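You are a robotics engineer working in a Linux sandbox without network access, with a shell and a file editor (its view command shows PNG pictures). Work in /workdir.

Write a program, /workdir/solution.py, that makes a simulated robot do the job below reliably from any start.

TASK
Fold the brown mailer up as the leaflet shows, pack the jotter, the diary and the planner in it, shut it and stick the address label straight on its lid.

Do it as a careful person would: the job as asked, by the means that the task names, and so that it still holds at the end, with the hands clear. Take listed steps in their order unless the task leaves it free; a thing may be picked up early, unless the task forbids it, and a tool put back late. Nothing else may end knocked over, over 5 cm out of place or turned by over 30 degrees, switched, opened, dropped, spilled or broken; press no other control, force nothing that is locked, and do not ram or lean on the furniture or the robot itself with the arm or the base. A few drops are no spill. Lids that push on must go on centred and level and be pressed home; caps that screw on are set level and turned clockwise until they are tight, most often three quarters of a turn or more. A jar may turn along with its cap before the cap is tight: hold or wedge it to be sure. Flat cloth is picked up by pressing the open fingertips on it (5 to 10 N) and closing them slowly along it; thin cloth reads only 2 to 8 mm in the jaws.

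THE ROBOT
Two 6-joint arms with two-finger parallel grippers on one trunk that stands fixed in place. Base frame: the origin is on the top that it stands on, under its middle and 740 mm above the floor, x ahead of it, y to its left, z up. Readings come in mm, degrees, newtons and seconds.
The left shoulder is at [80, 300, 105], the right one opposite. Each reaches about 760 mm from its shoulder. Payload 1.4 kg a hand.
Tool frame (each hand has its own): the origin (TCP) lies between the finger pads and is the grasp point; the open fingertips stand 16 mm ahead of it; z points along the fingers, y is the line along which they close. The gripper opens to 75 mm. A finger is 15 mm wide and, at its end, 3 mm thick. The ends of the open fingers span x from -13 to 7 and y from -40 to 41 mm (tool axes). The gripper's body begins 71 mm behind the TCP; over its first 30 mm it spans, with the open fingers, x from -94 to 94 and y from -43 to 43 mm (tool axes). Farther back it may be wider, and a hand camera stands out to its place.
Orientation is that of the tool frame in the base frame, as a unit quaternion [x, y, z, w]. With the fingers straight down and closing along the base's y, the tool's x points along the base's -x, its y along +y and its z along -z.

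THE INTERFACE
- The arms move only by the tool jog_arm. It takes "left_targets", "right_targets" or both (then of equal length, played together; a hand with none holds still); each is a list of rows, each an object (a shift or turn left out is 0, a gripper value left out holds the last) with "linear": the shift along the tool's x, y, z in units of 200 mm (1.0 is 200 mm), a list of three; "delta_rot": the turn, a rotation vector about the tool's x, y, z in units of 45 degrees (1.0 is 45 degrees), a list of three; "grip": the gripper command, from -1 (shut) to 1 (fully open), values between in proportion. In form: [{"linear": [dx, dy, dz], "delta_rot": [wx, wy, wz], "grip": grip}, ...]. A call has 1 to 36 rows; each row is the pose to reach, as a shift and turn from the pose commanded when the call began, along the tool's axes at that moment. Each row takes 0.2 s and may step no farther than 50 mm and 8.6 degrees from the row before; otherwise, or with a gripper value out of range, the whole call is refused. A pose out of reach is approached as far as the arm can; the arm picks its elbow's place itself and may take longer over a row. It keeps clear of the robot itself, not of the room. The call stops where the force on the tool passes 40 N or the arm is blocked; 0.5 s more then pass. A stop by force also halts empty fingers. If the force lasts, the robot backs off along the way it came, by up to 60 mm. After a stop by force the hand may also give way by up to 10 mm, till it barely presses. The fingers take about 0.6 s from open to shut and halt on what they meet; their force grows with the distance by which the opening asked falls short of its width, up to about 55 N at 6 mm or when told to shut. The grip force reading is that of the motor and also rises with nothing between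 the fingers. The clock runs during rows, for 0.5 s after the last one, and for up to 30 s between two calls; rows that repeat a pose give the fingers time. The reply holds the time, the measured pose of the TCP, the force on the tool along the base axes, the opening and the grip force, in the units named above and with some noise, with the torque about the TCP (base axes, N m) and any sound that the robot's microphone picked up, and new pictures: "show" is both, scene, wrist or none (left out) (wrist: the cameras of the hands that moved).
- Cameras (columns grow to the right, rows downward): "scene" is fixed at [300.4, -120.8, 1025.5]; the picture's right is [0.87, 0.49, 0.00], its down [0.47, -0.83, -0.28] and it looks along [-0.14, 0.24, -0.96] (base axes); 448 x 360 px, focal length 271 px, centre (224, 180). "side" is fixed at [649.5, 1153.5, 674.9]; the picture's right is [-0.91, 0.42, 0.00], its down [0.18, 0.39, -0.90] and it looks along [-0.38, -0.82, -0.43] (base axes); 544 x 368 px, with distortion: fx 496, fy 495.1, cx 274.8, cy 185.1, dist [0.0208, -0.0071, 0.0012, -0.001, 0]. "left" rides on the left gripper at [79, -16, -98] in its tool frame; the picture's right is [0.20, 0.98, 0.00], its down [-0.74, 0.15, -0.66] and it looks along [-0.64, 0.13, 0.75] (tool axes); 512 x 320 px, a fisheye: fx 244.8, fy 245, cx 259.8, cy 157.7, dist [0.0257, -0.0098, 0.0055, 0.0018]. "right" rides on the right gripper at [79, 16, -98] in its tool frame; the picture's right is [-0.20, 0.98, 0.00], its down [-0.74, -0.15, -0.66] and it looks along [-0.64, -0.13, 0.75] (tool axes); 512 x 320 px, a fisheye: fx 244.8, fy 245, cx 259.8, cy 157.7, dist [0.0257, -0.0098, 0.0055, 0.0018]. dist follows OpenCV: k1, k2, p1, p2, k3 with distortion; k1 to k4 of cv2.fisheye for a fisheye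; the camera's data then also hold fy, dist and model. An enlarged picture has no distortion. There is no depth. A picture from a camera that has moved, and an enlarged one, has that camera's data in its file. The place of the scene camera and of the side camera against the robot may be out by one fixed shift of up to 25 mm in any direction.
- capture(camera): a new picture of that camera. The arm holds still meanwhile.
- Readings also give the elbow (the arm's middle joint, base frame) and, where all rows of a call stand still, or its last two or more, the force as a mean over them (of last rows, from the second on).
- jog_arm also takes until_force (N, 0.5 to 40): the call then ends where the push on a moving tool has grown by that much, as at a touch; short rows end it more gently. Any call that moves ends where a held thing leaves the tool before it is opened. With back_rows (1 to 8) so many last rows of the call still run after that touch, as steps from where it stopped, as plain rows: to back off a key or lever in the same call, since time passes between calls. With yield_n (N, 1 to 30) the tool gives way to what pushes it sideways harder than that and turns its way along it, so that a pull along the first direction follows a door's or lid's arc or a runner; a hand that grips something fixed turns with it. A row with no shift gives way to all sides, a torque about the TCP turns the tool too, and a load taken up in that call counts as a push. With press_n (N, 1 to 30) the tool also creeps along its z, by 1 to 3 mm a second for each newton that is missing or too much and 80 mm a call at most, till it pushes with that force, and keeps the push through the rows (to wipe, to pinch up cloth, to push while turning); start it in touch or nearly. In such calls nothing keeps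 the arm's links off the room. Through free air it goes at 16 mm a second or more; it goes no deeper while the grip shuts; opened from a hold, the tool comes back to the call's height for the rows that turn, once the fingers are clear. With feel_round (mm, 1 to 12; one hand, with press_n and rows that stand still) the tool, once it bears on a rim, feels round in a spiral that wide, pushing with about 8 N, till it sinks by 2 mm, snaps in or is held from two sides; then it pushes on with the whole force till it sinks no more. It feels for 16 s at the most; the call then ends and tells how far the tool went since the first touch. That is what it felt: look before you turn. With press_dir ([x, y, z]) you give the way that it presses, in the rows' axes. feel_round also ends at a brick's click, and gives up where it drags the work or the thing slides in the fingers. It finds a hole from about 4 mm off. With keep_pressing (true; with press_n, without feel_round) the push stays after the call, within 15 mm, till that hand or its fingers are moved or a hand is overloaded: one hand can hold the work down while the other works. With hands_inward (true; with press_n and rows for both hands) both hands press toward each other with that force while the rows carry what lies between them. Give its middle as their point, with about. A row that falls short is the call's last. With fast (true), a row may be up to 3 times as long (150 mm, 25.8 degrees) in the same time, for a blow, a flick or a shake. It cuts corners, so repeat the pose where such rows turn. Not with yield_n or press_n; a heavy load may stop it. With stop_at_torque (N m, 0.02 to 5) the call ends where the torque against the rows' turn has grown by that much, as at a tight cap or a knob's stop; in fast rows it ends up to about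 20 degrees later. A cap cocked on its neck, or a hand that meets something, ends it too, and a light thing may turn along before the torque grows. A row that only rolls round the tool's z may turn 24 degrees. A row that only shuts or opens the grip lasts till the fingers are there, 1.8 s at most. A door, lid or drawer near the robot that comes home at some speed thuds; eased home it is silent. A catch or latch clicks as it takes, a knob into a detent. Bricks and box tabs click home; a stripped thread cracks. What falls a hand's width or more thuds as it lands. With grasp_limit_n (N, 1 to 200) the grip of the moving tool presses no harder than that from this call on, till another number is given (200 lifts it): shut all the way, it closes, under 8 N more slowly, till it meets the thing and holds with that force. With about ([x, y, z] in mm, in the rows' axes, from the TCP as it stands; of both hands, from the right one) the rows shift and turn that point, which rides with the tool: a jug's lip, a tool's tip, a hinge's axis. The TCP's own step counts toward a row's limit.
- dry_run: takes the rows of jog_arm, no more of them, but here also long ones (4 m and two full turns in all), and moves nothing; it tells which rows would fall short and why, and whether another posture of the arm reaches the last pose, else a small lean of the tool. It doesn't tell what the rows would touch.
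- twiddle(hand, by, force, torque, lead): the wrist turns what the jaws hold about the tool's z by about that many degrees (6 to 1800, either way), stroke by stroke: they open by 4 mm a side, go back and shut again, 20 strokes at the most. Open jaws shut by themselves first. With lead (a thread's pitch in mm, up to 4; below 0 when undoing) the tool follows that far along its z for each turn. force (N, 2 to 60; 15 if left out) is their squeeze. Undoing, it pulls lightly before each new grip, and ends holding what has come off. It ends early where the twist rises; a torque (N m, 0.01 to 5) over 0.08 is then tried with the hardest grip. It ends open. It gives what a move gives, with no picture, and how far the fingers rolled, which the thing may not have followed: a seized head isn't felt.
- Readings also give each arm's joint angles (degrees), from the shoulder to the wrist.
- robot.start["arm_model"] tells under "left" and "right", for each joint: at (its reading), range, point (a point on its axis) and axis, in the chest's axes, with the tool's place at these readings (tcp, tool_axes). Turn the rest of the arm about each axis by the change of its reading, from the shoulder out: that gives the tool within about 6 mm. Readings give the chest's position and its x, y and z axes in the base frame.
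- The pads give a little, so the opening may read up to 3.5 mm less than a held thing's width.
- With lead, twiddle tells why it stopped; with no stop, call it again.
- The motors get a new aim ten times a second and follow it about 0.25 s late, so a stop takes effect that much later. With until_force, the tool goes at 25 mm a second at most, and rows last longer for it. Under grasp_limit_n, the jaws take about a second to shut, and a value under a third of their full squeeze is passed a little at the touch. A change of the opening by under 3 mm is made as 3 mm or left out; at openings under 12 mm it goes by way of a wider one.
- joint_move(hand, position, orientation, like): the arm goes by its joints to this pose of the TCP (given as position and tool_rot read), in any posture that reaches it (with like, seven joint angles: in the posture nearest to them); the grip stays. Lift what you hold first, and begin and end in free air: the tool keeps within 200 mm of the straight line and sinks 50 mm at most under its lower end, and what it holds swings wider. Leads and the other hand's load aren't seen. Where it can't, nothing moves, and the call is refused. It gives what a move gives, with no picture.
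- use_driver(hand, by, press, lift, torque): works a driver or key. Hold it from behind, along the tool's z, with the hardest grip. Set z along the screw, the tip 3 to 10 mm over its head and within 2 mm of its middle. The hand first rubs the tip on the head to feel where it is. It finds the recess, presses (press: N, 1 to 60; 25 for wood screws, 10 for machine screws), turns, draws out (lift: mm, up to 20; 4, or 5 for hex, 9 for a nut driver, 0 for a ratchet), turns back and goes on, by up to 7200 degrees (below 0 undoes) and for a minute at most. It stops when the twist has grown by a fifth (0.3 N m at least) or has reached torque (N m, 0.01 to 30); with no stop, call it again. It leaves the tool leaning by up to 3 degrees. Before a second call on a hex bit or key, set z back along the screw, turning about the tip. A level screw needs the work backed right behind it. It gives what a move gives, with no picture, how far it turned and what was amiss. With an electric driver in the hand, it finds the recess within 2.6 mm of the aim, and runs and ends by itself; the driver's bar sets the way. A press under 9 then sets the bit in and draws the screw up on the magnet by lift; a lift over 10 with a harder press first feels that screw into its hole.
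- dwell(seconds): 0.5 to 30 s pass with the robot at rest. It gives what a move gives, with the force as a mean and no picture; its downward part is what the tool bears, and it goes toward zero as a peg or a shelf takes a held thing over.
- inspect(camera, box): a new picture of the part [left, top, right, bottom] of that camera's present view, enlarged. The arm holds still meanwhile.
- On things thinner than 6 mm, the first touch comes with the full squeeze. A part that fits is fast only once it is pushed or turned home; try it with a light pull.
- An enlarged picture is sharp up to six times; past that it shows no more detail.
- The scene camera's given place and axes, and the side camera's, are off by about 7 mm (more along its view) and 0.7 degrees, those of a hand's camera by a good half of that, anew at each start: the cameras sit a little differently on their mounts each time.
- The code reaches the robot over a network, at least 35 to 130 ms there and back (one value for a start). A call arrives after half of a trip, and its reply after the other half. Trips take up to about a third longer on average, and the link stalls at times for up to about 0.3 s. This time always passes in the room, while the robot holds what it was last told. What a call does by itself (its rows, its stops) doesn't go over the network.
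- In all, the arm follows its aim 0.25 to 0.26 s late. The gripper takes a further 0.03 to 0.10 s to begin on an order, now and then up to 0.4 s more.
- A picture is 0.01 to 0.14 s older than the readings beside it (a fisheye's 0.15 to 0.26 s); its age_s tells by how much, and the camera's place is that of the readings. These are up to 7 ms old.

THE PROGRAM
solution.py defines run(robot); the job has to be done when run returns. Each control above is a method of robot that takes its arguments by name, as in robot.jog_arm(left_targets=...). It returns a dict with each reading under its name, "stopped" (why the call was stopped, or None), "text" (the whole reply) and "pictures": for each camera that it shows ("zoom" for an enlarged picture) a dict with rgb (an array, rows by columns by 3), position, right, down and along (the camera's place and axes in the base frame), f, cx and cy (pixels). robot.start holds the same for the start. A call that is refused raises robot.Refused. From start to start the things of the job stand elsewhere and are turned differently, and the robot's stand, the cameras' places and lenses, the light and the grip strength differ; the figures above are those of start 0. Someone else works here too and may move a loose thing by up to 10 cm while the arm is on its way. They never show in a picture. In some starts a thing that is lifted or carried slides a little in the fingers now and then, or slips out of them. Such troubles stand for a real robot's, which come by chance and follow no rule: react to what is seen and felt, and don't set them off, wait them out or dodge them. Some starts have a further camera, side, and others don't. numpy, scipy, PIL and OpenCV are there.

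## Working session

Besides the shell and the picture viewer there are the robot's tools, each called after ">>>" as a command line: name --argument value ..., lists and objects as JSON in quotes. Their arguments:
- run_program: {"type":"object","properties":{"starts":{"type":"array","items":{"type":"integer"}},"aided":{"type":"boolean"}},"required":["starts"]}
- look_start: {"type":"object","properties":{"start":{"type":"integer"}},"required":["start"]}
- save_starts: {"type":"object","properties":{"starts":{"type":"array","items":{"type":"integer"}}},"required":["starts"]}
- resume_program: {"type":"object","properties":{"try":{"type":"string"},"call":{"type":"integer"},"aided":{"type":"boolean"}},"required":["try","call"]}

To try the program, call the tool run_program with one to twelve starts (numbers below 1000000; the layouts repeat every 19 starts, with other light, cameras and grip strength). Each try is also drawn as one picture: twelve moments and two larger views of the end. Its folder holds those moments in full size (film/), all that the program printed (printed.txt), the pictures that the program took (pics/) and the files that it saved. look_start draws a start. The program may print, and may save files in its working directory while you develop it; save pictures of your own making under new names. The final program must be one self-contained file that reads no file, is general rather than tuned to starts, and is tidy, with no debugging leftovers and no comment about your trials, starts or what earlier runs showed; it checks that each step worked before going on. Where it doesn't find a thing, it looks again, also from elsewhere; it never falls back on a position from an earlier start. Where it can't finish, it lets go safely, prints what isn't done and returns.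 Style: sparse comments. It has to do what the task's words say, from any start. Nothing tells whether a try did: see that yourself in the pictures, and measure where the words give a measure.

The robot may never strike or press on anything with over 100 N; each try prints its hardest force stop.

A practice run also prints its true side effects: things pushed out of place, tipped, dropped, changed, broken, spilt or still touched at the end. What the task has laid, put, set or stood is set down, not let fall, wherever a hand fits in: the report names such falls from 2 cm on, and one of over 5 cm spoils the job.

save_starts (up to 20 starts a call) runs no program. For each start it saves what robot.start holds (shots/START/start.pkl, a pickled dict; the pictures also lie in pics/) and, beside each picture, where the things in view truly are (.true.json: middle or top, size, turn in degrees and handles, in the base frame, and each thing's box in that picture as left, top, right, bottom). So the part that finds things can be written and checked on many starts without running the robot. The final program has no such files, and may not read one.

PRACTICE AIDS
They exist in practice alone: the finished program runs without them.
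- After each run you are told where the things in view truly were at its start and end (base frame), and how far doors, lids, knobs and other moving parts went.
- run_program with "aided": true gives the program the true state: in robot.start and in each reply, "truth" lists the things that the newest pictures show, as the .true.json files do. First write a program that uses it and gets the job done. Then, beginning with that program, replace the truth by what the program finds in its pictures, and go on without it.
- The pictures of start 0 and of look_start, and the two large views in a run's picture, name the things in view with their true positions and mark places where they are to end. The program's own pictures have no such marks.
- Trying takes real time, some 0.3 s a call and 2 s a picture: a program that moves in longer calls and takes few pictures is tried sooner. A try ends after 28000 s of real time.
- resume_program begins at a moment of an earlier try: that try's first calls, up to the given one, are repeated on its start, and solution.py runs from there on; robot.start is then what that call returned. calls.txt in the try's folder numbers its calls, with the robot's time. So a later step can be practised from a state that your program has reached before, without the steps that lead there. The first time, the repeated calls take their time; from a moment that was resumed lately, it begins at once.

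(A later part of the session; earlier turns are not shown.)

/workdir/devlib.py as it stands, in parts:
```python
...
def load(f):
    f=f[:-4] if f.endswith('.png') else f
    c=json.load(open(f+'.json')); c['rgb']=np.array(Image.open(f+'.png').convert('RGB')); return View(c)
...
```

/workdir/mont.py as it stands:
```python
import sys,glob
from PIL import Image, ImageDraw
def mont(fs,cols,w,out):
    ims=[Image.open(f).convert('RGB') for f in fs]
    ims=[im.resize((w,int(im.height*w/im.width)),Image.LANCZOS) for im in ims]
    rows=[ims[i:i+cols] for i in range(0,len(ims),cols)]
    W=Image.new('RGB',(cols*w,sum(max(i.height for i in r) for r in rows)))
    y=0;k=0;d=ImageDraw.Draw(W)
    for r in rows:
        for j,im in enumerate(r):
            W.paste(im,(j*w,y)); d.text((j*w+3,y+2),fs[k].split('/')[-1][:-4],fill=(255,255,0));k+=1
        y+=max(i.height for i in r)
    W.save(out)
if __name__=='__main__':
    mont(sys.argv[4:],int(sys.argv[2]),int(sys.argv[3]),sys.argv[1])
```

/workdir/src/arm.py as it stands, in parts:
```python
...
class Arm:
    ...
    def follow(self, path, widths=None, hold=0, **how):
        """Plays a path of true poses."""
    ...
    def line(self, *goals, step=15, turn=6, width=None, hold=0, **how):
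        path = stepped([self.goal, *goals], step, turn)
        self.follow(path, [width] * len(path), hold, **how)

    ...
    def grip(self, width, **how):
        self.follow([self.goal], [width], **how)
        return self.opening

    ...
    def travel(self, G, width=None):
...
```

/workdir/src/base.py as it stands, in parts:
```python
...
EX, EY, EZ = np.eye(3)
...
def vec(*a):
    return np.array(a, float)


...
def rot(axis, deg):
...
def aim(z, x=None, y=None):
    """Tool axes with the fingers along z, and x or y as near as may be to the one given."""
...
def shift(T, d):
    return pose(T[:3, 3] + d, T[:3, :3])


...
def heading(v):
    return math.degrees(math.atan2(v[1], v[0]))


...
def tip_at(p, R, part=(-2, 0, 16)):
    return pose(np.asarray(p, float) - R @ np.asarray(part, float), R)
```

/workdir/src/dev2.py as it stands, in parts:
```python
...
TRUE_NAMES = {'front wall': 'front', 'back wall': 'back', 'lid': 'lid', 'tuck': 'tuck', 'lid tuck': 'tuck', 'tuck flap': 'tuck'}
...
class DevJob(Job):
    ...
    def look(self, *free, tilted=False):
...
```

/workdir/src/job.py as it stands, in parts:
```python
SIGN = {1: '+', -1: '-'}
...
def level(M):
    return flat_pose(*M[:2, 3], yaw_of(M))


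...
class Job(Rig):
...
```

```bash
cd /workdir && cat mk.py lg.sh devlib.py rehearse.py mkx.sh; ls runs | tail -12; ls runs/066*/ runs/066*/pics
```

```text
"""mk.py [end] | mk.py run begin [end] : dev build"""
import sys,pickle,base64,glob,py_compile
a=[x for x in sys.argv[1:] if not x.endswith('.py')]; extra=''.join('\n\n'+open(x).read() for x in sys.argv[1:] if x.endswith('.py'))
head='RESUME=FIRST=None; OFFSET=BEGIN=0; END=%d\n'%(int(a[0]) if len(a)==1 else 99)
if len(a)>=2:
    d=sorted(glob.glob(f'runs/{a[0]}*'))[-1]; saved,first,_=pickle.load(open(d+'/ck.pkl','rb')); n,state=saved[int(a[1])]
    head=f'RESUME={base64.b64encode(state)!r}\nFIRST={base64.b64encode(pickle.dumps(first))!r}\nOFFSET={n}; BEGIN={a[1]}; END={a[2] if len(a)>2 else 99}\n'
    print('try',d[5:],'call',n)
open('solution.py','w').write(head+'\n\n'.join(open(f'src/{f}.py').read() for f in 'base kin solids mailer camera fit match arm eyes job dev dev2'.split())+extra)
py_compile.compile('solution.py',doraise=True)
#!/bin/bash
# lg.sh [run] [from-stage] ; A=1 shows all calls
cd /workdir; for d in $(ls -d runs/${1:-$(ls runs | sort -V | tail -1 | cut -c1-3)}*); do echo $d; sed -n "/stage ${2:-[0-9]*} /,\$p" $d/log.txt | grep -v "^\[[0-9]*\] [${A:-lr}] " | sed -E "s/look [0-9]+ was.* is /look /; s/[fb]e\+=-[0-9]+ //g; s/(fe|be|o)[+-]=(89|90) ?//g; s/hand out of re//; s/the arm would meet/MEET/; s/([0-9]\.[0-9][0-9])[0-9]+/\1/g" | cut -c1-${W:-200} | head -${N:-70}; done
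import json,pickle,glob,sys,os
from PIL import Image
for _f in ("base","kin","model","solids","mailer","camera","fit","match","arm","eyes","job","dev","dev2"): exec(open(f'/workdir/src/{_f}.py').read())
def load(f):
    f=f[:-4] if f.endswith('.png') else f
    c=json.load(open(f+'.json')); c['rgb']=np.array(Image.open(f+'.png').convert('RGB')); return View(c)
def save(im,f='v/a.png'): Image.fromarray(im).save(f)
def tile(ims,cols):
    h=max(i.shape[0] for i in ims); w=max(i.shape[1] for i in ims)
    out=np.zeros((h*((len(ims)+cols-1)//cols),w*cols,3),'u1')
    for k,i in enumerate(ims): out[k//cols*h:k//cols*h+i.shape[0],k%cols*w:k%cols*w+i.shape[1]]=i if i.ndim==3 else i[...,None]
    return out
def truth0(i):
    T={}
    for f in glob.glob(f'/workdir/shots/{i}/pics/*.true.json'):
        for t in json.load(open(f))['things']: T.setdefault(t['name'],t)
    return T
def true_M(i):
    T=truth0(i); c=np.array(T['brown mailer']['centre'][:2]); return pose((*c,0),rot(EZ,T['brown mailer']['yaw']-90))
np.set_printoptions(precision=1,suppress=True,linewidth=200)
def overlay(v,C,M,folds,edges=None,k=1):
    im=(v.rgb*(0.6+0.4*v.clear[...,None])).astype('u1'); im=cv2.resize(im,None,fx=k,fy=k,interpolation=cv2.INTER_CUBIC)
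    for n,T in panel_poses(M,folds).items():
        cv2.polylines(im,[np.round(((np.clip(v.project(apply(T,CORNERS[n]),C),-2e3,2e3)+.5)*k-.5)*16).astype('i4')],True,(0,255,255),1,cv2.LINE_AA,4)
    if edges is not None:
        for a,b in (edges.found+.5)*k: cv2.circle(im,(int(a),int(b)),1,(255,0,0),-1)
    return im
def job_at(run, stage):
    """A job restored from a checkpoint, with no robot."""
    d=sorted(glob.glob(f'/workdir/runs/{run}*'))[-1]; saved,first,shots=pickle.load(open(d+'/ck.pkl','rb'))
    for p in first['pictures'].values(): p['rgb']=cv2.imdecode(p['rgb'],1)
    class R: start=first; say=print
    j=DevJob(R()); j.restore(saved[stage][1]); j.shots=shots; j.dir=d
    return j
def why(j, arm, G, opening=None, skip=()):
    """margin, and the nearest things"""
    q,m=arm.solve(G); b=arm.balls(q,opening); S=j.solids()
    names=['pole','polefoot','rear','tall','table','low','feeder']+list(j.books)+list(PANELS)
    g=dict(zip(names,solid_gaps(S,b))); g['own']=ball_gap(b[:-16],j.columns[arm.side]); g['other']=ball_gap(b,arm.other.balls())
    return round(float(m)), [(k,round(float(v))) for k,v in sorted(g.items(),key=lambda t:t[1]) if k not in skip][:4]

def part(b): return ['tip','fin','fin','wedge','fin2','wedge','wedge'][b%7] if b<14 else 'body%d'%((b-14)//4) if b<26 else ['m1','m2','m3','stalk','stalk','cam'][b-26] if b<32 else 'up' if b<38 else 'fore' if b<45 else ['link3','wrist','swing'][b-45]
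def pairs(a,b,n=4):
    d=np.linalg.norm(a[:,None,:3]-b[None,:,:3],axis=-1)-a[:,None,3]-b[None,:,3]; out={}
    for k in np.argsort(d.ravel())[:200]:
        i,j=np.unravel_index(k,d.shape); out.setdefault((part(i),part(j)),round(d[i,j]))
    return list(out.items())[:n]
def read_balls(j,arm,r):
    arm.read(r); return np.vstack([moved(arm.shown,hand_balls(arm.side,arm.opening)),link_balls(arm.kin,arm.q)])
"""Plays the choreography with no physics: margins, arm-arm gap, gap to the standing panels."""
from devlib import *
class FakeArm(Arm):
    def follow(self, path, widths=None, hold=0, **how):
        q,m=self.solve(path); R=self.rig.rec
        for i,(qq,mm) in enumerate(zip(q,m)):
            w=widths[i] if widths and widths[i] is not None else self.opening
            self.opening=max(w,2.2) if self is self.rig.left else w
            b=self.balls(qq); o=self.other.balls()
            def keep(k,v,info):
                if v<R.get(k,(999,))[0]: R[k]=(v,info())
            keep('m'+self.side[0],mm,lambda:qq.round().astype(int).tolist())
            keep('gap',ball_gap(b,o),lambda:pairs(b,o,1)[0][0])
            if self is self.rig.right:
                P=panel_poses(self.rig.M,self.rig.folds); names=['lid','wing+','wing-','tuck','back']
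                g=solid_gaps([prism(P[n],PANELS[n][3],0,3) for n in names],b[14:])
                keep('body',g.min(),lambda:names[g.argmin()])
        self.q,self.goal=q[-1],path[-1]
    def travel(self,G,width=None): self.follow([G],[width])
    def settle(self,*a): pass
    def grip(self,w,**k): self.follow([self.goal],[w]); return max(w,2.2)
def rehearse(run,first,last,J=None,offsets=None,show=None,folds={}):
    j=job_at(run,first)
    if J: j.__class__=J
    for a in j.arms: a.__class__=FakeArm
    if offsets is not None:
        for a,o in zip(j.arms,offsets): a.offsets=np.array(o,float)
    j.look=lambda *a,**k: j.folds.update(folds); j.wait=lambda s: None; j.note=lambda *a: None
    for i,(step,*args) in enumerate(j.steps()):
        if first<=i<=last:
            j.rec={}; step(*args)
            if show is None or i in show: print(i,step.__name__,args,' '.join(f"{k}={v[0]:.0f}"+(str(v[1]) if v[0]<(12 if k[0]=='m' else 45) else '') for k,v in sorted(j.rec.items())).replace("'",""))
    return j
#!/bin/bash
# mkx.sh run exp.py : an experiment with its own run(), with the first start's arm model
cd /workdir; python3 - "$@" <<'PY'
import sys,pickle,glob
d=sorted(glob.glob(f'runs/{sys.argv[1]}*'))[-1]; _,first,_=pickle.load(open(d+'/ck.pkl','rb'))
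s='\n'.join(open(f'src/{f}.py').read() for f in 'base kin solids mailer camera fit match arm'.split())+open(sys.argv[2]).read()
s+=f"\nMODEL={first['arm_model']!r}\n_run=run\ndef run(robot):\n    robot.start['arm_model']=MODEL\n    _run(robot)\n"
open('solution.py','w').write(s)
PY
061_start13
061_start15
061_start2
062_start13
062_start15
062_start8
063_start13
064_start8
065_start13
065_start15
065_start8
066_start13
runs/066_start13/:
calls.txt
ck.pkl
film
film.png
log.pkl
log.txt
pics
printed.txt
solution.py

runs/066_start13/pics:
223_zoom.json
223_zoom.png
229_zoom.json
229_zoom.png
232_zoom.json
232_zoom.png
234_zoom.json
234_zoom.png
236_zoom.json
236_zoom.png
239_zoom.json
239_zoom.png
244_zoom.json
244_zoom.png
248_zoom.json
248_zoom.png
249_zoom.json
249_zoom.png
```

```bash
cd /workdir && ./lg.sh 066* 11 2>&1 | head -60
```

```text
runs/066_start13
[188] #### stage 11 roll_side[-1]
[189] # look (261,155,0) -34 t0,-0 f=90 b=81 fe-=100 l=-8
[194] # look (261,155,0) -33 t-0,-0 f=90 b=81 o-=91 fe-=100 be-=93 t-=12 l=-8 i-=9
[196] ! 552.2 [218, 72, 43] e [-1, 3, 4] 1 F [1, 0, 0] o 9.0 {'stopped': 'stopped in row 35 (right hand): the held thing left the tool; the commanded pose is now th'}
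[197] # look (262,158,0) -34 t0,0 f=90 b=83 t-=69 i-=111
[199] # look (262,157,0) -34 t0,0 f=90 b=83 t-=69 i-=111
[201] # look (262,157,0) -34 t0,0 f=90 b=83 t-=69 i-=111
[204] # look (259,154,2) -34 t-1,-0 f=90 b=81 o-=64 t-=43 l=-9 i-=65
[208] # look (261,158,0) -34 t0,-0 f=90 b=82 o-=62 be-=106 t-=45 l=-9 i-=70
[212] # look (261,158,0) -34 t0,-0 f=90 b=82 o-=52 be-=93 t-=42 l=-9 i-=64
[212] #### stage 12 hold_for[1]
[213] # look (261,158,0) -34 t0,-0 f=90 b=82 o-=52 be-=93 t-=42 l=-9 i-=64
[218] ! 588.1 [275, 73, 76] e [3, 5, 29] 3 F [-1, 3, 5] o 59.5 {'stopped': 'stopped in row 6 (left hand): the force on the tool passed its limit at 54 N (the readings'}
[218] # n take_front
    arm.line(G, step=10)
    ~~~~~~~~^^^^^^^^^^^^
  File "solution.py", line 675, in line
    self.follow(path, [width] * len(path), hold, **how)
    ~~~~~~~~~~~^^^^^^^^^^^^^^^^^^^^^^^^^^^^^^^^^^^^^^^^
  File "solution.py", line 671, in follow
    raise Trouble(f'the {self.side} arm: {why}')
<run_path>.Trouble: the left arm: stopped in row 6 (left hand): the force on the tool passed its limit at 54 N (the readings are from after the stop); the commanded pose is now the measured one
```

```bash
cd /workdir && python3 mont.py v/a.png 2 640 runs/066_start13/pics/229_zoom.png runs/066_start13/pics/232_zoom.png runs/066_start13/pics/236_zoom.png runs/066_start13/pics/239_zoom.png; A=x ./lg.sh 066 11 | head -40; for r in 042 043 044 045; do ./lg.sh $r 11 | grep -A8 roll_side | head -30; done
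```

```text
runs/066_start13
[188] #### stage 11 roll_side[-1]
[189] # look (261,155,0) -34 t0,-0 f=90 b=81 fe-=100 l=-8
[190] r 536.1 [180, -44, 38] e [14, -28, -30] 19 F [1, -1, 3] o 0.0 
[191] r 537.8 [168, -16, 64] e [2, -1, -4] 1 F [1, 2, 1] o 0.0 
[192] r 538.8 [166, -15, 68] e [0, 0, 0] 0 F [0, 1, 0] o 0.0 
[193] r 541.8 [217, 63, 112] e [-2, -1, -1] 1 F [-2, -5, 0] o 0.0 
[194] # look (261,155,0) -33 t-0,-0 f=90 b=81 o-=91 fe-=100 be-=93 t-=12 l=-8 i-=9
[195] r 544.0 [211, 54, 95] e [1, 4, 9] 2 F [0, 0, 3] o 58.2 
[196] ! 552.2 [218, 72, 43] e [-1, 3, 4] 1 F [1, 0, 0] o 9.0 {'stopped': 'stopped in row 35 (right hand): the held thing left the tool; the commanded pose is now th'}
[197] # look (262,158,0) -34 t0,0 f=90 b=83 t-=69 i-=111
[198] r 554.5 [218, 71, 31] e [-1, 2, 3] 1 F [-1, 0, 4] o 9.0 
[199] # look (262,157,0) -34 t0,0 f=90 b=83 t-=69 i-=111
[200] r 556.2 [218, 70, 30] e [0, 1, 1] 1 F [-1, -1, 0] o 8.3 
[201] # look (262,157,0) -34 t0,0 f=90 b=83 t-=69 i-=111
[202] r 557.4 [219, 70, 29] e [0, 1, 1] 1 F [0, -1, 2] o 24.3 
[203] r 559.5 [218, 68, 96] e [-1, -2, -1] 1 F [0, 0, -1] o 24.6 
[204] # look (259,154,2) -34 t-1,-0 f=90 b=81 o-=64 t-=43 l=-9 i-=65
[205] r 560.7 [218, 69, 96] e [-1, -1, 0] 0 F [-1, -2, -1] o 0.0 
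[206] r 562.0 [219, 71, 86] e [0, 1, 4] 1 F [1, 3, 9] o 0.0 
[207] r 564.6 [221, 78, 84] e [3, 8, 2] 3 F [2, -1, 13] o 0.0 
[208] # look (261,158,0) -34 t0,-0 f=90 b=82 o-=62 be-=106 t-=45 l=-9 i-=70
[209] r 565.8 [215, 65, 104] e [-4, -5, -8] 2 F [-1, -4, -2] o 0.0 
[210] l 567.0 [353, 189, 46] e [0, 2, 1] 0 F [-2, 1, 0] o 51.5 
[211] l 568.4 [365, 205, 96] e [1, 1, 0] 0 F [-2, 0, -1] o 51.5 
[212] # look (261,158,0) -34 t0,-0 f=90 b=82 o-=52 be-=93 t-=42 l=-9 i-=64
[212] #### stage 12 hold_for[1]
[213] # look (261,158,0) -34 t0,-0 f=90 b=82 o-=52 be-=93 t-=42 l=-9 i-=64
[214] r 575.8 [499, -269, 189] e [-1, 1, -1] 1 F [-1, 1, -2] o 0.0 
[215] l 576.8 [365, 205, 96] e [1, 1, 1] 0 F [0, 0, 0] o 59.5 
[216] l 584.8 [262, 50, 99] e [-1, 1, 2] 1 F [-1, 2, 0] o 59.5 
[217] l 585.6 [263, 50, 98] e [-1, 1, 1] 1 F [1, -1, 0] o 59.5 
[218] ! 588.1 [275, 73, 76] e [3, 5, 29] 3 F [-1, 3, 5] o 59.5 {'stopped': 'stopped in row 6 (left hand): the force on the tool passed its limit at 54 N (the readings'}
[218] # n take_front
    arm.line(G, step=10)
    ~~~~~~~~^^^^^^^^^^^^
  File "solution.py", line 675, in line
    self.follow(path, [width] * len(path), hold, **how)
    ~~~~~~~~~~~^^^^^^^^^^^^^^^^^^^^^^^^^^^^^^^^^^^^^^^^
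  File "solution.py", line 671, in follow
[195] #### stage 11 roll_side[-1]
[196] # look (264,152,0) -29 t0,-0 fe-=99 f=90 b=83 l=-3
[200] # look (264,152,0) -29 t-0,0 fe-=99 i-=9 t-=11 f=90 b=83 o-=91 be-=94 l=-3
[202] ! 551.7 [229, 64, 44] e [-4, 2, 6] 1 F [0, -1, 1] o 9.6 {'stopped': 'stopped in row 35 (right hand): the held thing left the tool; the commanded pose is now th'}
[203] # look (265,154,0) -29 t-0,0 i-=101 t-=80 f=90 b=84 l=-3
[209] # look (265,154,0) -29 t0,-0 i-=100 t-=79 f=90 b=83 l=-3
```

View /workdir/v/a.png

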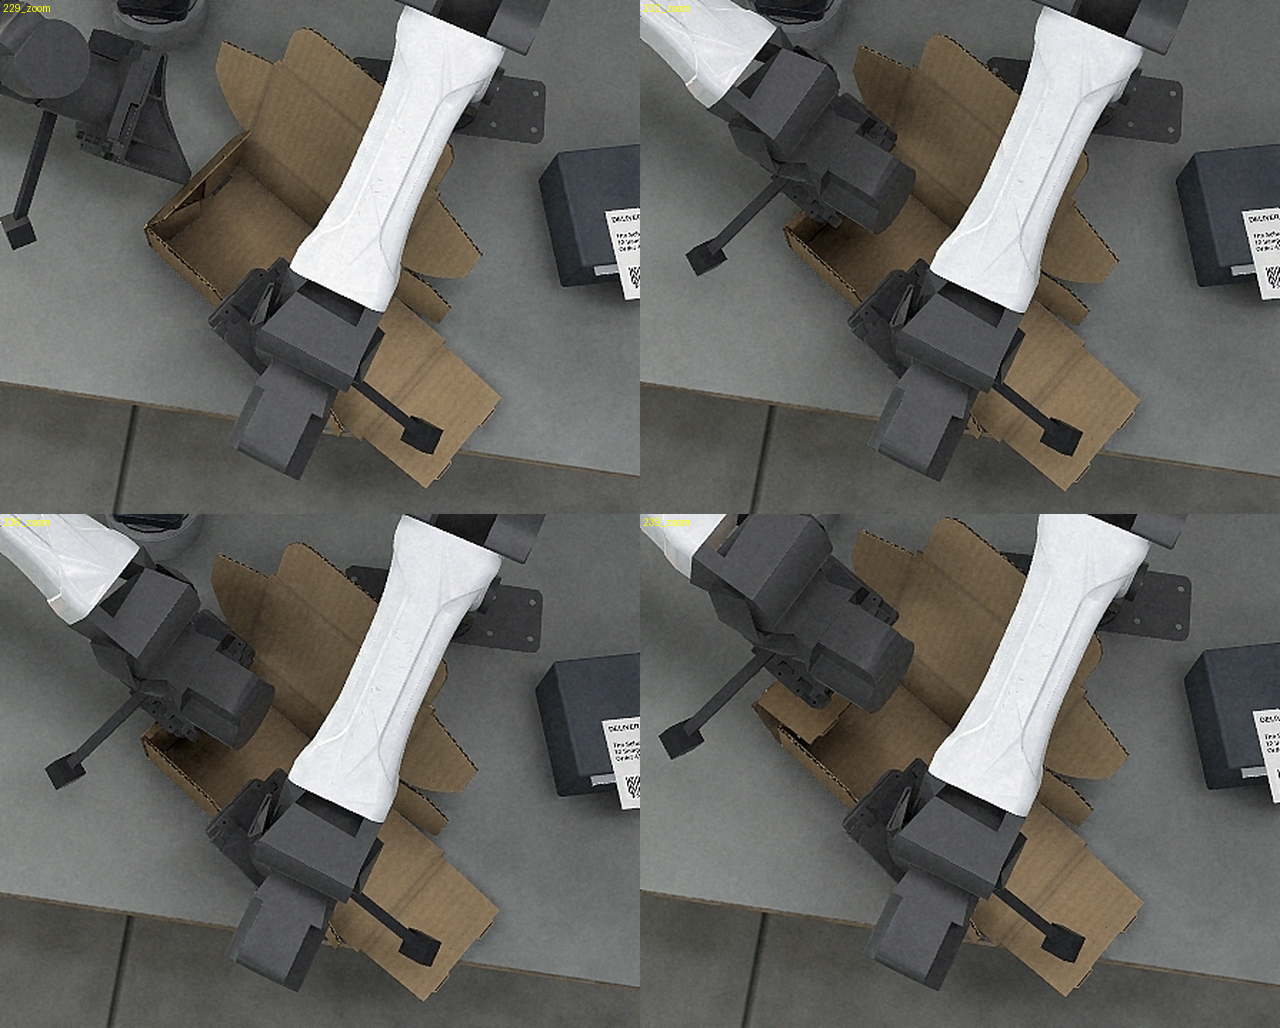

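```bash
cd /workdir && cat > /tmp/a.py <<'E'
from devlib import *
for run in ('042','045','065_start13','066'):
    d=sorted(glob.glob(f'runs/{run}*'))[-1]
    log=pickle.load(open(d+'/log.pkl','rb'))
    print(d)
    for k,(n,kw,r) in enumerate(log):
        if 'heard' in r and r['heard']: print('  heard',k,r['clock'],r['heard'])
        if r.get('truth'):
            f={TRUE_NAMES.get(t['name'][13:],t['name']):t['now'] for t in r['truth'] if 'now' in t and t['name'].startswith('brown')}
            for s in '-+':
                if f.get('inner'+s,0)>60:
                    o,t,i=f.get('outer'+s,np.nan),f.get('top'+s,np.nan),f['inner'+s]
                    a=np.radians([o,o+t,o+t+i]); L=np.array([65.3,6.5,65.9])
                    print('  ',k,r['clock'],s,o,t,i,'tab y,z',round(98+L@np.cos(a),1),round(1.5+L@np.sin(a),1),'back',f.get('back'),'front',f.get('front'),f.get('back ear'+s),f.get('front ear'+s))
print([t for t in r['truth'] if 'inner' in t['name']] if r.get('truth') else '')
print({t['name'] for n,kw,r in log for t in r.get('truth',[])})
E
python3 - < /tmp/a.py | cut -c1-400 | head -80
```

```text
runs/042_start1
   22 551.7 - 89.7 79.7 100.6 tab y,z 92.0 2.1 back 83.8 front 89.6 89.5 89.5Traceback (most recent call last):
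  File "<stdin>", line 14, in <module>
KeyError: 'clock'
```

```bash
cd /workdir && sed -i "s/r\['clock'\]/r.get('clock')/g" /tmp/a.py && python3 - < /tmp/a.py | cut -c1-400 | awk 'NR<12 || NR%1==0' | head -70
```

```text
runs/042_start1
   22 551.7 - 89.7 79.7 100.6 tab y,z 92.0 2.1 back 83.8 front 89.6 89.5 89.5
   23 None - 89.7 79.7 100.6 tab y,z 92.0 2.1 back 83.8 front 89.6 89.5 89.5
   24 553.3 - 89.7 79.8 100.5 tab y,z 92.0 2.1 back 83.8 front 89.6 89.5 89.5
   25 554.3 - 89.7 79.4 99.9 tab y,z 90.8 2.1 back 83.8 front 89.6 89.5 89.5
   26 555.9 - 89.7 79.4 99.9 tab y,z 90.8 2.1 back None front 89.6 89.5 89.5
   27 557.0 - 89.6 79.2 100.0 tab y,z 90.7 2.2 back None front 89.7 89.5 89.5
   28 558.4 - 89.6 79.2 100.0 tab y,z 90.7 2.2 back None front 89.7 89.5 89.5
   29 None - 89.6 79.2 100.0 tab y,z 90.7 2.2 back None front 89.7 89.5 89.5
runs/045_start1
   0 558.4 - 89.6 79.2 100.0 tab y,z 90.7 2.2 back None front 89.7 89.5 89.5
   1 None - 89.6 79.2 100.0 tab y,z 90.7 2.2 back None front 89.7 89.5 89.5
   5 575.6 - 89.6 79.2 100.0 tab y,z 90.7 2.2 back 83.5 front 89.7 89.5 89.5
   6 576.5 - 89.6 79.2 100.0 tab y,z 90.7 2.2 back 83.5 front 89.7 89.5 89.5
   7 578.3 - 89.6 79.2 100.0 tab y,z 90.7 2.2 back 83.5 front 89.7 89.5 89.5
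   8 579.4 - 89.6 79.1 100.1 tab y,z 90.7 2.2 back 83.4 front 86.1 89.5 89.5
   9 587.2 - 89.6 79.1 100.1 tab y,z 90.7 2.2 back 83.4 front 84.5 89.5 89.5
   10 590.0 - 89.6 79.1 100.1 tab y,z 90.7 2.2 back 83.4 front 85.2 89.5 89.5
   11 591.0 - 89.6 79.1 100.1 tab y,z 90.7 2.2 back 83.4 front 85.1 89.5 89.5
   12 591.8 - 89.6 79.1 100.1 tab y,z 90.7 2.2 back 83.4 front 85.7 89.5 89.5
   13 None - 89.6 79.1 100.1 tab y,z 90.7 2.2 back 83.4 front 85.7 89.5 89.5
   14 593.0 - 89.6 79.1 100.1 tab y,z 90.7 2.2 back 83.4 front 85.8 89.5 89.5
   15 599.6 - 89.6 79.1 100.1 tab y,z 90.7 2.2 back None front 85.8 89.5 89.5
   16 601.5 - 89.6 79.1 100.1 tab y,z 90.7 2.2 back None front 85.7 89.5 89.5
   17 606.2 - 89.6 79.1 100.1 tab y,z 90.7 2.2 back 83.3 front 85.6 89.7 89.5
   18 None - 89.6 79.1 100.1 tab y,z 90.7 2.2 back 83.3 front 85.6 89.7 89.5
   19 626.9 - 89.6 79.1 100.1 tab y,z 90.7 2.2 back 83.3 front 85.5 89.7 89.5
   20 630.4 - 89.6 79.1 100.1 tab y,z 90.7 2.2 back None front 85.5 None 89.5
   21 632.0 - 89.6 79.1 100.1 tab y,z 90.7 2.2 back None front 85.5 89.7 89.5
   22 None - 89.6 79.1 100.1 tab y,z 90.7 2.2 back None front 85.5 89.7 89.5
   23 None - 89.6 79.1 100.1 tab y,z 90.7 2.2 back None front 85.5 89.7 89.5
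   24 635.0 - 89.6 79.1 100.1 tab y,z 90.7 2.2 back None front 85.5 89.7 89.5
   25 635.9 - 89.6 79.1 100.1 tab y,z 90.7 2.2 back None front 85.5 89.7 89.5
   26 637.5 - 89.6 79.1 100.1 tab y,z 90.7 2.2 back None front 85.5 89.7 89.5
   27 642.0 - 89.6 79.1 100.1 tab y,z 90.7 2.2 back None front 85.8 89.7 89.5
   28 None - 89.6 79.1 100.1 tab y,z 90.7 2.2 back None front 85.8 89.7 89.5
   29 662.7 - 89.6 79.1 100.1 tab y,z 90.7 2.2 back None front 85.9 89.6 89.5
   30 664.9 - 89.6 79.1 100.1 tab y,z 90.7 2.2 back None front 85.9 None 89.5
   31 666.5 - 89.6 79.1 100.1 tab y,z 90.7 2.2 back None front 85.9 89.6 89.5
   32 None - 89.6 79.1 100.1 tab y,z 90.7 2.2 back None front 85.9 89.6 89.5
   33 669.1 - 89.6 79.1 100.1 tab y,z 90.7 2.2 back None front 85.0 89.6 89.5
   34 None - 89.6 79.1 100.1 tab y,z 90.7 2.2 back None front 85.0 89.6 89.5
   35 674.5 - 89.6 79.1 100.1 tab y,z 90.7 2.2 back 83.4 front 85.0 89.6 89.5
   36 677.0 - 89.6 79.1 100.1 tab y,z 90.7 2.2 back None front 85.0 89.6 89.5
   37 678.8 - 89.6 79.1 100.1 tab y,z 90.7 2.2 back None front 85.2 89.6 89.5
   38 685.0 - 89.6 79.1 100.1 tab y,z 90.7 2.2 back None front 84.4 None 89.5
   39 687.0 - 89.6 79.1 100.1 tab y,z 90.7 2.2 back 83.6 front 84.5 89.5 89.5
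   40 None - 89.6 79.1 100.1 tab y,z 90.7 2.2 back 83.6 front 84.5 89.5 89.5
   41 688.9 - 89.6 79.1 100.1 tab y,z 90.7 2.2 back None front 84.8 89.5 89.5
   42 None - 89.6 79.1 100.1 tab y,z 90.7 2.2 back None front 84.8 89.5 89.5
   43 690.8 - 89.6 79.1 100.1 tab y,z 90.7 2.2 back 83.5 front 84.8 89.5 89.5
   44 694.1 - 89.7 78.5 100.7 tab y,z 90.7 2.2 back None front 88.6 89.5 89.5
   45 None - 89.7 78.5 100.7 tab y,z 90.7 2.2 back None front 88.6 89.5 89.5
   46 696.0 - 89.7 78.5 100.7 tab y,z 90.7 2.2 back 91.2 front 84.9 89.5 89.5
   47 None - 89.7 78.5 100.7 tab y,z 90.7 2.2 back 91.2 front 84.9 89.5 89.5
   48 697.1 - 89.7 78.5 100.7 tab y,z 90.7 2.2 back 91.2 front 84.8 89.5 89.5
   49 None - 89.7 78.5 100.7 tab y,z 90.7 2.2 back 91.2 front 84.8 89.5 89.5
   50 697.9 - 89.7 78.5 100.7 tab y,z 90.7 2.2 back 91.2 front 84.8 89.5 89.5
   51 698.9 - 89.7 78.4 100.8 tab y,z 90.7 2.3 back 90.7 front 89.8 89.5 89.5
   52 699.8 - 89.7 78.4 100.8 tab y,z 90.7 2.3 back 90.7 front 89.7 89.5 89.5
   53 700.6 - 89.7 78.4 100.8 tab y,z 90.7 2.3 back 90.7 front 89.9 89.5 89.5
   54 None - 89.7 78.4 100.8 tab y,z 90.7 2.3 back 90.7 front 89.9 89.5 89.5
   55 706.8 - 89.7 78.4 100.8 tab y,z 90.7 2.3 back None front 89.9 89.5 89.5
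   56 707.7 - 89.7 78.4 100.8 tab y,z 90.7 2.3 back None front 89.9 89.5 89.5
   57 710.7 - 89.7 78.4 100.8 tab y,z 90.7 2.3 back None front 89.9 None 89.5
   58 None - 89.7 78.4 100.8 tab y,z 90.7 2.3 back None front 89.9 None 89.5
   59 712.7 - 89.7 78.4 100.8 tab y,z 90.7 2.3 back None front 89.9 None 89.5
  heard 60 721.1 click, click
   60 721.1 - 89.7 78.4 100.8 tab y,z 90.7 2.3 back None front 90.0 None 89.5
   60 721.1 + 89.7 81.9 98.4 tab y,z 91.9 1.8 back None front 90.0 89.5 89.5
```

```bash
cd /workdir && cat > tabs.py <<'E'
from devlib import *
def tabs(run):
  for d in sorted(glob.glob(f'runs/{run}*')):
    log=pickle.load(open(d+'/log.pkl','rb')); last={}
    print(d)
    for k,(n,kw,r) in enumerate(log):
        if r.get('heard'): print('  heard',k,r.get('clock'),r['heard'])
        if r.get('truth'):
            f={TRUE_NAMES.get(t['name'][13:],t['name']):t['now'] for t in r['truth'] if 'now' in t and t['name'].startswith('brown')}
            for s in '-+':
                if f.get('inner'+s,0)>60:
                    o,t,i=f.get('outer'+s,np.nan),f.get('top'+s,np.nan),f['inner'+s]
                    a=np.radians([o,o+t,o+t+i]); L=np.array([65.3,6.5,65.9]); y,z=98+L@np.cos(a),1.5+L@np.sin(a)
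                    if s in last and abs(last[s][0]-y)<.5 and abs(last[s][1]-z)<.2: continue
                    last[s]=y,z
                    print('  ',k,r.get('clock'),s,o,t,i,'tab',round(y,1),round(z,1),'b',f.get('back'),'f',f.get('front'),f.get('back ear'+s),f.get('front ear'+s))
tabs(os.environ['R'])
E
R=066 python3 - < tabs.py | head -20; R=065_start13 python3 - < tabs.py | head -20
```

```text
runs/066_start13
   8 552.2 - 90.0 69.1 110.9 tab 91.9 3.2 b 82.9 f 90.0 89.6 89.6
   14 557.4 - 89.4 67.7 103.9 tab 82.4 4.2 b 82.8 f 90.1 89.5 89.6
   15 559.5 - 64.3 42.9 64.8 tab 59.1 75.7 b None f 89.9 88.8 89.5
   17 560.7 - 54.9 43.1 65.3 tab 71.5 80.3 b None f 89.9 88.8 89.5
   18 562.0 - 54.0 45.5 70.0 tab 70.5 72.7 b None f 89.9 89.0 89.5
   19 564.6 - 61.7 45.1 70.1 tab 61.3 68.8 b None f 89.9 106.1 89.5
   21 565.8 - 51.5 42.0 63.9 tab 77.4 84.4 b None f 89.9 93.0 89.5
   30 588.1 - 71.3 41.3 75.2 tab 51.1 60.4 b 92.1 f 89.6 139.0 89.5
runs/065_start13
   196 552.1 - 89.9 71.7 108.0 tab 91.5 3.0 b 83.0 f 90.0 89.6 89.6
   199 554.8 - 89.8 71.4 107.6 tab 90.7 3.0 b 83.0 f 90.0 89.5 89.6
   211 581.0 - 86.7 52.6 85.7 tab 50.2 24.3 b 82.5 f 85.7 88.9 89.5
   212 588.9 - 83.6 50.1 74.6 tab 42.8 39.8 b 82.5 f 83.6 88.3 89.5
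   213 591.3 - 81.9 48.9 72.1 tab 42.2 45.4 b 82.4 f 83.2 87.9 89.3
   217 595.1 - 82.0 48.9 72.2 tab 42.2 45.2 b 82.4 f 83.1 87.9 89.1
   222 610.0 - 81.9 49.0 72.4 tab 42.4 45.0 b 82.8 f 83.1 None 88.7
   224 630.7 - 81.8 49.1 72.7 tab 42.7 44.7 b 83.0 f 83.2 None 88.3
   229 639.1 - 81.8 49.1 72.9 tab 42.8 44.5 b None f 83.2 88.0 88.1
   233 666.4 - 81.7 49.1 73.2 tab 43.0 44.2 b None f 83.4 88.0 88.0
   239 679.3 - 81.7 49.1 73.4 tab 43.1 44.0 b 83.5 f 83.5 88.0 88.0
   252 704.9 - 81.8 47.9 75.0 tab 43.3 43.6 b None f 83.3 89.2 88.0
   254 706.1 - 81.9 47.1 76.0 tab 43.4 43.3 b None f 83.0 89.2 87.9
   255 707.1 - 82.2 45.2 78.1 tab 43.4 43.0 b None f 82.7 89.2 88.0
   256 708.1 - 82.4 43.7 79.8 tab 43.5 42.7 b None f 82.5 89.2 88.0
   258 710.2 - 83.5 44.3 78.7 tab 42.4 42.1 b None f 84.0 89.1 88.4
   264 722.3 - 83.1 46.3 77.4 tab 42.9 41.6 b None f 84.2 88.1 88.4
   267 727.5 - 83.1 46.5 77.4 tab 43.0 41.4 b None f 84.2 None 88.4
   268 735.7 + 89.9 69.5 110.5 tab 91.9 3.2 b None f 84.3 89.6 89.6
```

```bash
cd /workdir
for r in 065_start13 065_start8 065_start15; do echo $r; ./lg.sh $r 4 | grep -E "stage|look" | sed -E 's/.*(stage [0-9]+).*/\1:/; s/.*look.* t-?[0-9]+,-?[0-9]+//' | tr '\n' '|' | cut -c1-1100; echo; done
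```

```text
065_start13
stage 4:| f=65|stage 5:| o+=5 f=84 fe-=-17| f=88 b=145 o-=5 fe-=-6 be-=-19 l=-9|stage 6:| f=88 fe-=-12|stage 7:| f=86 b=82 fe-=-12 l=-9| f=86 b=64 be-=155 l=-9| f=86 b=64 fe-=-12 be-=93 l=-9|stage 8:| f=86 b=64 fe-=-12 be-=93 l=-9| f=86 b=64 fe-=166 be-=93| f=86 b=64 fe-=100 be-=93|stage 9:| o+=4 f=79 b=70 fe-=100 be-=93| f=80 b=71 o-=48 be-=93|stage 10:| f=80 b=71 o-=48 be-=93| f=86 b=92 o-=47 be-=93 w-=11| f=80 b=85 o-=46 l=-7| f=79 b=83 fe-=100 l=-8|stage 11:| f=90 b=81 fe-=100 l=-8| f=90 b=81 o-=91 fe-=100 be-=93 t-=11 l=-8 i-=9| f=90 b=83 t-=72 i-=108| f=90 b=83 t-=71 l=-8 i-=108|stage 12:| f=90 b=83 t-=71 l=-8 i-=108|stage 13:| f=83 b=82 o-=82 be-=88 t-=49 l=-9 i-=72| f=83 b=83 o-=82 be+=166 t-=49 l=-9 i-=72| f=83 b=83 o-=82 fe-=88 be-=88 t-=49 l=-9 i-=73|stage 14:| f=83 b=83 o-=82 fe-=88 be-=88 t-=49 l=-9 i-=73| f=83 b=83 fe+=162 o-=82 fe-=88 be+=100 be-=88 t-=49 i-=73| f=83 b=84 fe+=97 o-=82 fe-=88 be-=88 t-=49 i-=73|stage 15:| f=84 b=84 fe+=97 o-=82 fe-=88 be-=88 t-=49 i-=73| o+=47 f=84 b=84 o-=82 fe-=88 be-=88 t-=49 i-=74|stage 16:| o+=47 f=83 b=84 o-=82 fe-=88 be-=88 t-=49

065_start8
stage 4:| f=65|stage 5:| o+=4 f=83 fe-=-17| f=89 fe-=-8 o-=5 be-=-19 b=145 l=-4|stage 6:| f=89 fe-=-12|stage 7:| f=86 fe-=-13 b=83 l=-4 be+=-11| f=86 be-=156 b=64 l=-4| f=86 fe-=-13 be-=94 b=64 l=-4|stage 8:| f=86 fe-=-13 be-=94 b=64 l=-4| f=86 fe-=163 be-=94 b=64| f=86 fe-=98 be-=94 b=65|stage 9:| o+=4 f=80 fe-=98 be-=94 b=66|

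065_start15
stage 4:| f=65|stage 5:| t+=2 o+=5 f=84 fe-=-14| f=87 b=145 fe-=-7 o-=5 be-=-19 l=-3|
```

```bash
cd /workdir && cat > exp/r1.py <<'E'
def roll_side(self, s):
    self.look('outer' + SIGN[s])
    arm, M, tag = self.right, level(self.M), SIGN[s]

    def at(u, z, lean, width):
        R = rot(EX, -s * lean) @ rot(EY, np.interp(lean, (15, 58), (19, 30))) @ aim(-EZ, x=EX)
        return M @ tip_at((6, s * (98 + u), z), R, (-2, -s * np.sign(R[1, 1]) * width / 2, 16))

    def rolled(phi):
        c, n = math.cos(math.radians(phi)), math.sin(math.radians(phi))
        inner = vec(-6.5 * phi / 180, 66.8) + 42 * vec(-n, c) + 1.5 * vec(c, n)
        span = inner - vec(1.5, np.interp(phi, (45, 90, 135, 180), (45, 42, 33, 24.8)))
        width = float(np.linalg.norm(span))
        return at(*inner, min(58, heading(span * (-1, 1))), width), width

    arc = [at(105 * math.cos(a), 105 * math.sin(a), 58 - 5 * a, 0) for a in np.radians(range(35, 96, 6))]
    arm.travel(arc[0], 0)
    arm.follow(arc, hold=1)
    self.folds['outer' + tag] = 88
    widths = [10, 20, 30, 40, 50, 58, 58]
    arm.follow([at(-9, 104, 50 + w / 8, w) for w in widths], widths)
    arm.follow(*map(list, zip(*(rolled(phi) for phi in range(20, 181, 5)))), hold=2)
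    self.look('outer' + tag)
    G = arm.goal
    for limit in (10, 18, 30):
        arm.grip(0, grasp_limit_n=limit, hold=5)
        self.look('outer' + tag)
        arm.follow([arm.goal] * 15, press_n=28, press_dir=(-arm.goal[2, :3]).tolist())
        arm.told = arm.shown
        self.look('outer' + tag)
        arm.grip(13, grasp_limit_n=200)
        arm.line(G)
        self.look('outer' + tag)
    arm.grip(24)
    arm.line(shift(G, (0, 0, 60)))
    self.look('outer' + tag)
Job.roll_side = roll_side
E
python3 mk.py 065_start13 11 12 exp/r1.py
```

```text
try 065_start13 call 188
```

>>> resume_program --try "065_start13" --call 188 --aided true

```text
start 13: the program ran to its end; ended at 581 s after 33 calls; force stops 0; side effects: order front is still touched; order left side is still touched; order left inner is still touched; picture: runs/067_start13/film.png
truly, at the start (base frame, mm): brown mailer middle [225.0, 146.0, 2.0], turned 63.0 degrees; jotter middle [309.0, -163.0, 8.0], turned 114.0 degrees; brown mailer inside top [222.0, 148.0, 3.0], turned 63.0 degrees; diary middle [193.0, -162.0, 8.0], turned 112.0 degrees; planner middle [48.0, -132.0, 8.0], turned 107.0 degrees; address label middle [215.0, 479.0, 75.0], turned 105.0 degrees; brown mailer right inner wall middle [316.0, 327.0, 2.0], turned to 0.0 degrees (shut 90.0, open 0.0); brown mailer right front ear middle [360.0, 214.0, 2.0], turned to -0.0 degrees (shut 90.0, open 0.0); brown mailer right wall top middle [300.0, 295.0, 2.0], turned to 0.0 degrees (shut 90.0, open 0.0); brown mailer right outer wall middle [284.0, 263.0, 2.0], turned to -0.0 degrees (shut 90.0, open 0.0); spare roller middle [258.0, -350.0, 17.0], turned 90.0 degrees; brown mailer right back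 ear middle [199.0, 295.0, 2.0], turned to 0.0 degrees (shut 90.0, open 0.0); brown mailer front wall middle [307.0, 105.0, 2.0], turned to 0.0 degrees (shut 90.0, open 0.0); worn roller middle [198.0, -500.0, 99.0], turned 90.0 degrees; nylon spacer middle [198.0, -500.0, 76.0], turned 90.0 degrees; rubber roller middle [198.0, -500.0, 53.0], turned 90.0 degrees
truly, at the end (base frame, mm): brown mailer middle [259.0, 149.0, 4.0], turned 56.0 degrees; jotter middle [347.0, -247.0, 8.0], turned 180.0 degrees; brown mailer inside top [256.0, 151.0, 6.0], turned 56.0 degrees; diary middle [348.0, -348.0, 8.0], turned -1.0 degrees; planner middle [348.0, -444.0, 8.0], turned -1.0 degrees; address label middle [215.0, 479.0, 75.0], turned 105.0 degrees; brown mailer left wall top middle [203.0, 67.0, 74.0], turned to 47.7 degrees (shut 90.0, open 0.0); brown mailer left inner wall middle [219.0, 91.0, 58.0], turned to 80.7 degrees (shut 90.0, open 0.0); brown mailer right front ear middle [381.0, 212.0, 32.0], turned to -12.8 degrees (shut 90.0, open 0.0); brown mailer left outer wall middle [203.0, 66.0, 39.0], turned to 85.9 degrees (shut 90.0, open 0.0); brown mailer left front ear middle [233.0, 53.0, 38.0], turned to 89.5 degrees (shut 90.0, open 0.0); brown mailer left back ear middle [174.0, 92.0, 42.0], turned to 88.6 degrees (shut 90.0, open 0.0); brown mailer front wall middle [308.0, 116.0, 36.0], turned to 90.1 degrees (shut 90.0, open 0.0); brown mailer right outer wall middle [333.0, 257.0, 2.0], turned to 1.5 degrees (shut 90.0, open 0.0); brown mailer left lid wing middle [125.0, 110.0, 126.0], turned to 1.3 degrees (shut 90.0, open 0.0); brown mailer right wall top middle [353.0, 286.0, 2.0], turned to 1.0 degrees (shut 90.0, open 0.0)
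truly, parts that move: brown mailer right inner wall turns from 90 (shut) to 0 (open) degrees: 0 at the start, 0 to 1.2 on the way, 1.2 at the end; brown mailer right front ear turns from 90 (shut) to 0 (open) degrees: -0 at the start, -12.8 to -0 on the way, -12.8 at the end; brown mailer right wall top turns from 90 (shut) to 0 (open) degrees: 0 at the start, 0 to 1.1 on the way, 1 at the end; brown mailer right outer wall turns from 90 (shut) to 0 (open) degrees: -0 at the start, -0 to 1.6 on the way, 1.5 at the end; brown mailer right back ear turns from 90 (shut) to 0 (open) degrees: 0 at the start, -8.6 to 0 on the way, -8.6 at the end; brown mailer front wall turns from 90 (shut) to 0 (open) degrees: 0 at the start, 0 to 91.2 on the way, 90.1 at the end; brown mailer back wall turns from 90 (shut) to 0 (open) degrees: 81 at the start, 81 to 82.9 on the way, 82.5 at the end; brown mailer right lid wing turns from 90 (shut) to 0 (open) degrees: 0.5 at the start, 0.5 to 0.5 on the way, 0.5 at the end
```

```bash
cd /workdir && A=x ./lg.sh 067 11 | tail -28 | cut -c1-120; R=067 python3 - < tabs.py | head -20
```

```text
[194] r 543.8 [209, 52, 93] e [0, 1, 7] 1 F [-1, -1, 2] o 57.9 
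[195] ! 552.4 [219, 72, 44] e [0, 3, 4] 1 F [2, 3, 0] o 13.1 {'stopped': 'stopped in row 34 (right hand): the held thing
[196] r 553.8 [218, 71, 40] e [-1, 2, 1] 1 F [-2, -5, 2] o 9.0 
[197] # look (262,157,0) -34 t0,0 f=90 b=83 t-=70 i-=110
[198] r 555.8 [218, 71, 40] e [-1, 2, 1] 0 F [1, 0, 1] o 9.0 
[199] # look (262,157,0) -34 t0,0 f=90 b=83 t-=70 i-=110
[200] r 559.5 [216, 68, 32] e [-3, -1, -7] 1 F [0, -1, 28] o 9.0 
[201] # look (262,157,0) -34 t0,0 f=90 b=83 t-=71 i-=109
[202] r 561.0 [221, 69, 25] e [2, 0, -14] 0 F [0, -3, -1] o 13.1 
[203] r 561.8 [221, 69, 25] e [2, 0, -14] 0 F [-2, -2, -1] o 13.1 
[204] # look (261,155,1) -33 t-0,-0 f=90 b=83 t-=69 i-=107
[205] r 564.0 [220, 68, 26] e [1, -1, -14] 1 F [-1, -2, 0] o 8.6 
[206] # look (262,155,0) -33 t-0,0 f=90 b=83 t-=69 i-=111
[207] r 567.8 [220, 65, 16] e [1, -4, -23] 1 F [0, -2, 28] o 9.0 
[208] # look (263,156,0) -33 t0,0 f=90 b=83 t-=71 i-=109
[209] r 569.2 [221, 70, 26] e [2, 1, -13] 0 F [0, 0, -1] o 12.8 
[210] r 570.1 [221, 70, 26] e [2, 1, -13] 0 F [1, 0, -1] o 12.8 
[211] # look (262,155,1) -33 t-0,1 f=91 b=83 t-=68 i-=109
[212] r 572.2 [220, 68, 26] e [1, -1, -14] 0 F [-1, -1, 1] o 8.6 
[213] # look (262,156,1) -33 t-0,1 f=91 b=83 t-=69 i-=111
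[214] r 576.0 [220, 66, 17] e [1, -3, -22] 0 F [0, -1, 27] o 8.6 
[215] # look (263,156,0) -33 t0,0 f=90 b=83 t-=68 i-=112
[216] r 577.5 [221, 69, 25] e [2, 0, -14] 0 F [-2, -4, -2] o 12.8 
[217] r 578.3 [221, 69, 25] e [2, 0, -14] 0 F [-2, -3, -2] o 12.8 
[218] # look (262,155,1) -33 t-0,1 f=91 b=83 t-=68 i-=109
[219] r 579.5 [222, 72, 25] e [3, 3, -14] 1 F [2, 5, 0] o 23.7 
[220] r 580.9 [220, 69, 83] e [1, 0, -16] 0 F [0, -1, -4] o 24.0 
[221] # look (259,153,3) -33 t-1,-0 f=90 b=80 o-=86 t-=48 l=-8 i-=81
runs/067_start13
   7 552.4 - 89.7 67.0 107.5 tab 85.7 3.8 b 82.7 f 90.0 89.6 89.5
   8 553.8 - 90.0 69.7 110.3 tab 91.9 3.2 b 82.8 f 90.0 89.6 89.6
   14 561.0 - 89.8 69.2 107.3 tab 87.9 3.4 b 82.7 f 90.1 89.7 89.6
   17 564.0 - 90.1 69.2 110.8 tab 91.9 3.2 b 82.8 f 90.4 89.6 89.6
   21 569.2 - 89.8 67.9 108.7 tab 88.1 3.5 b 82.7 f 91.2 89.5 89.6
   24 572.2 - 90.1 68.6 111.4 tab 91.9 3.3 b 82.7 f 91.1 89.7 89.7
   28 577.5 - 89.8 67.5 109.3 tab 88.3 3.5 b 82.7 f 90.8 89.5 89.6
   31 579.5 - 89.2 65.2 102.3 tab 77.9 5.5 b 82.5 f 90.3 89.4 89.5
   32 580.9 - 86.0 47.8 81.3 tab 44.1 33.4 b None f 90.2 88.6 89.5
   33 None - 85.9 47.7 80.8 tab 43.8 34.1 b None f 90.1 88.6 89.5
```

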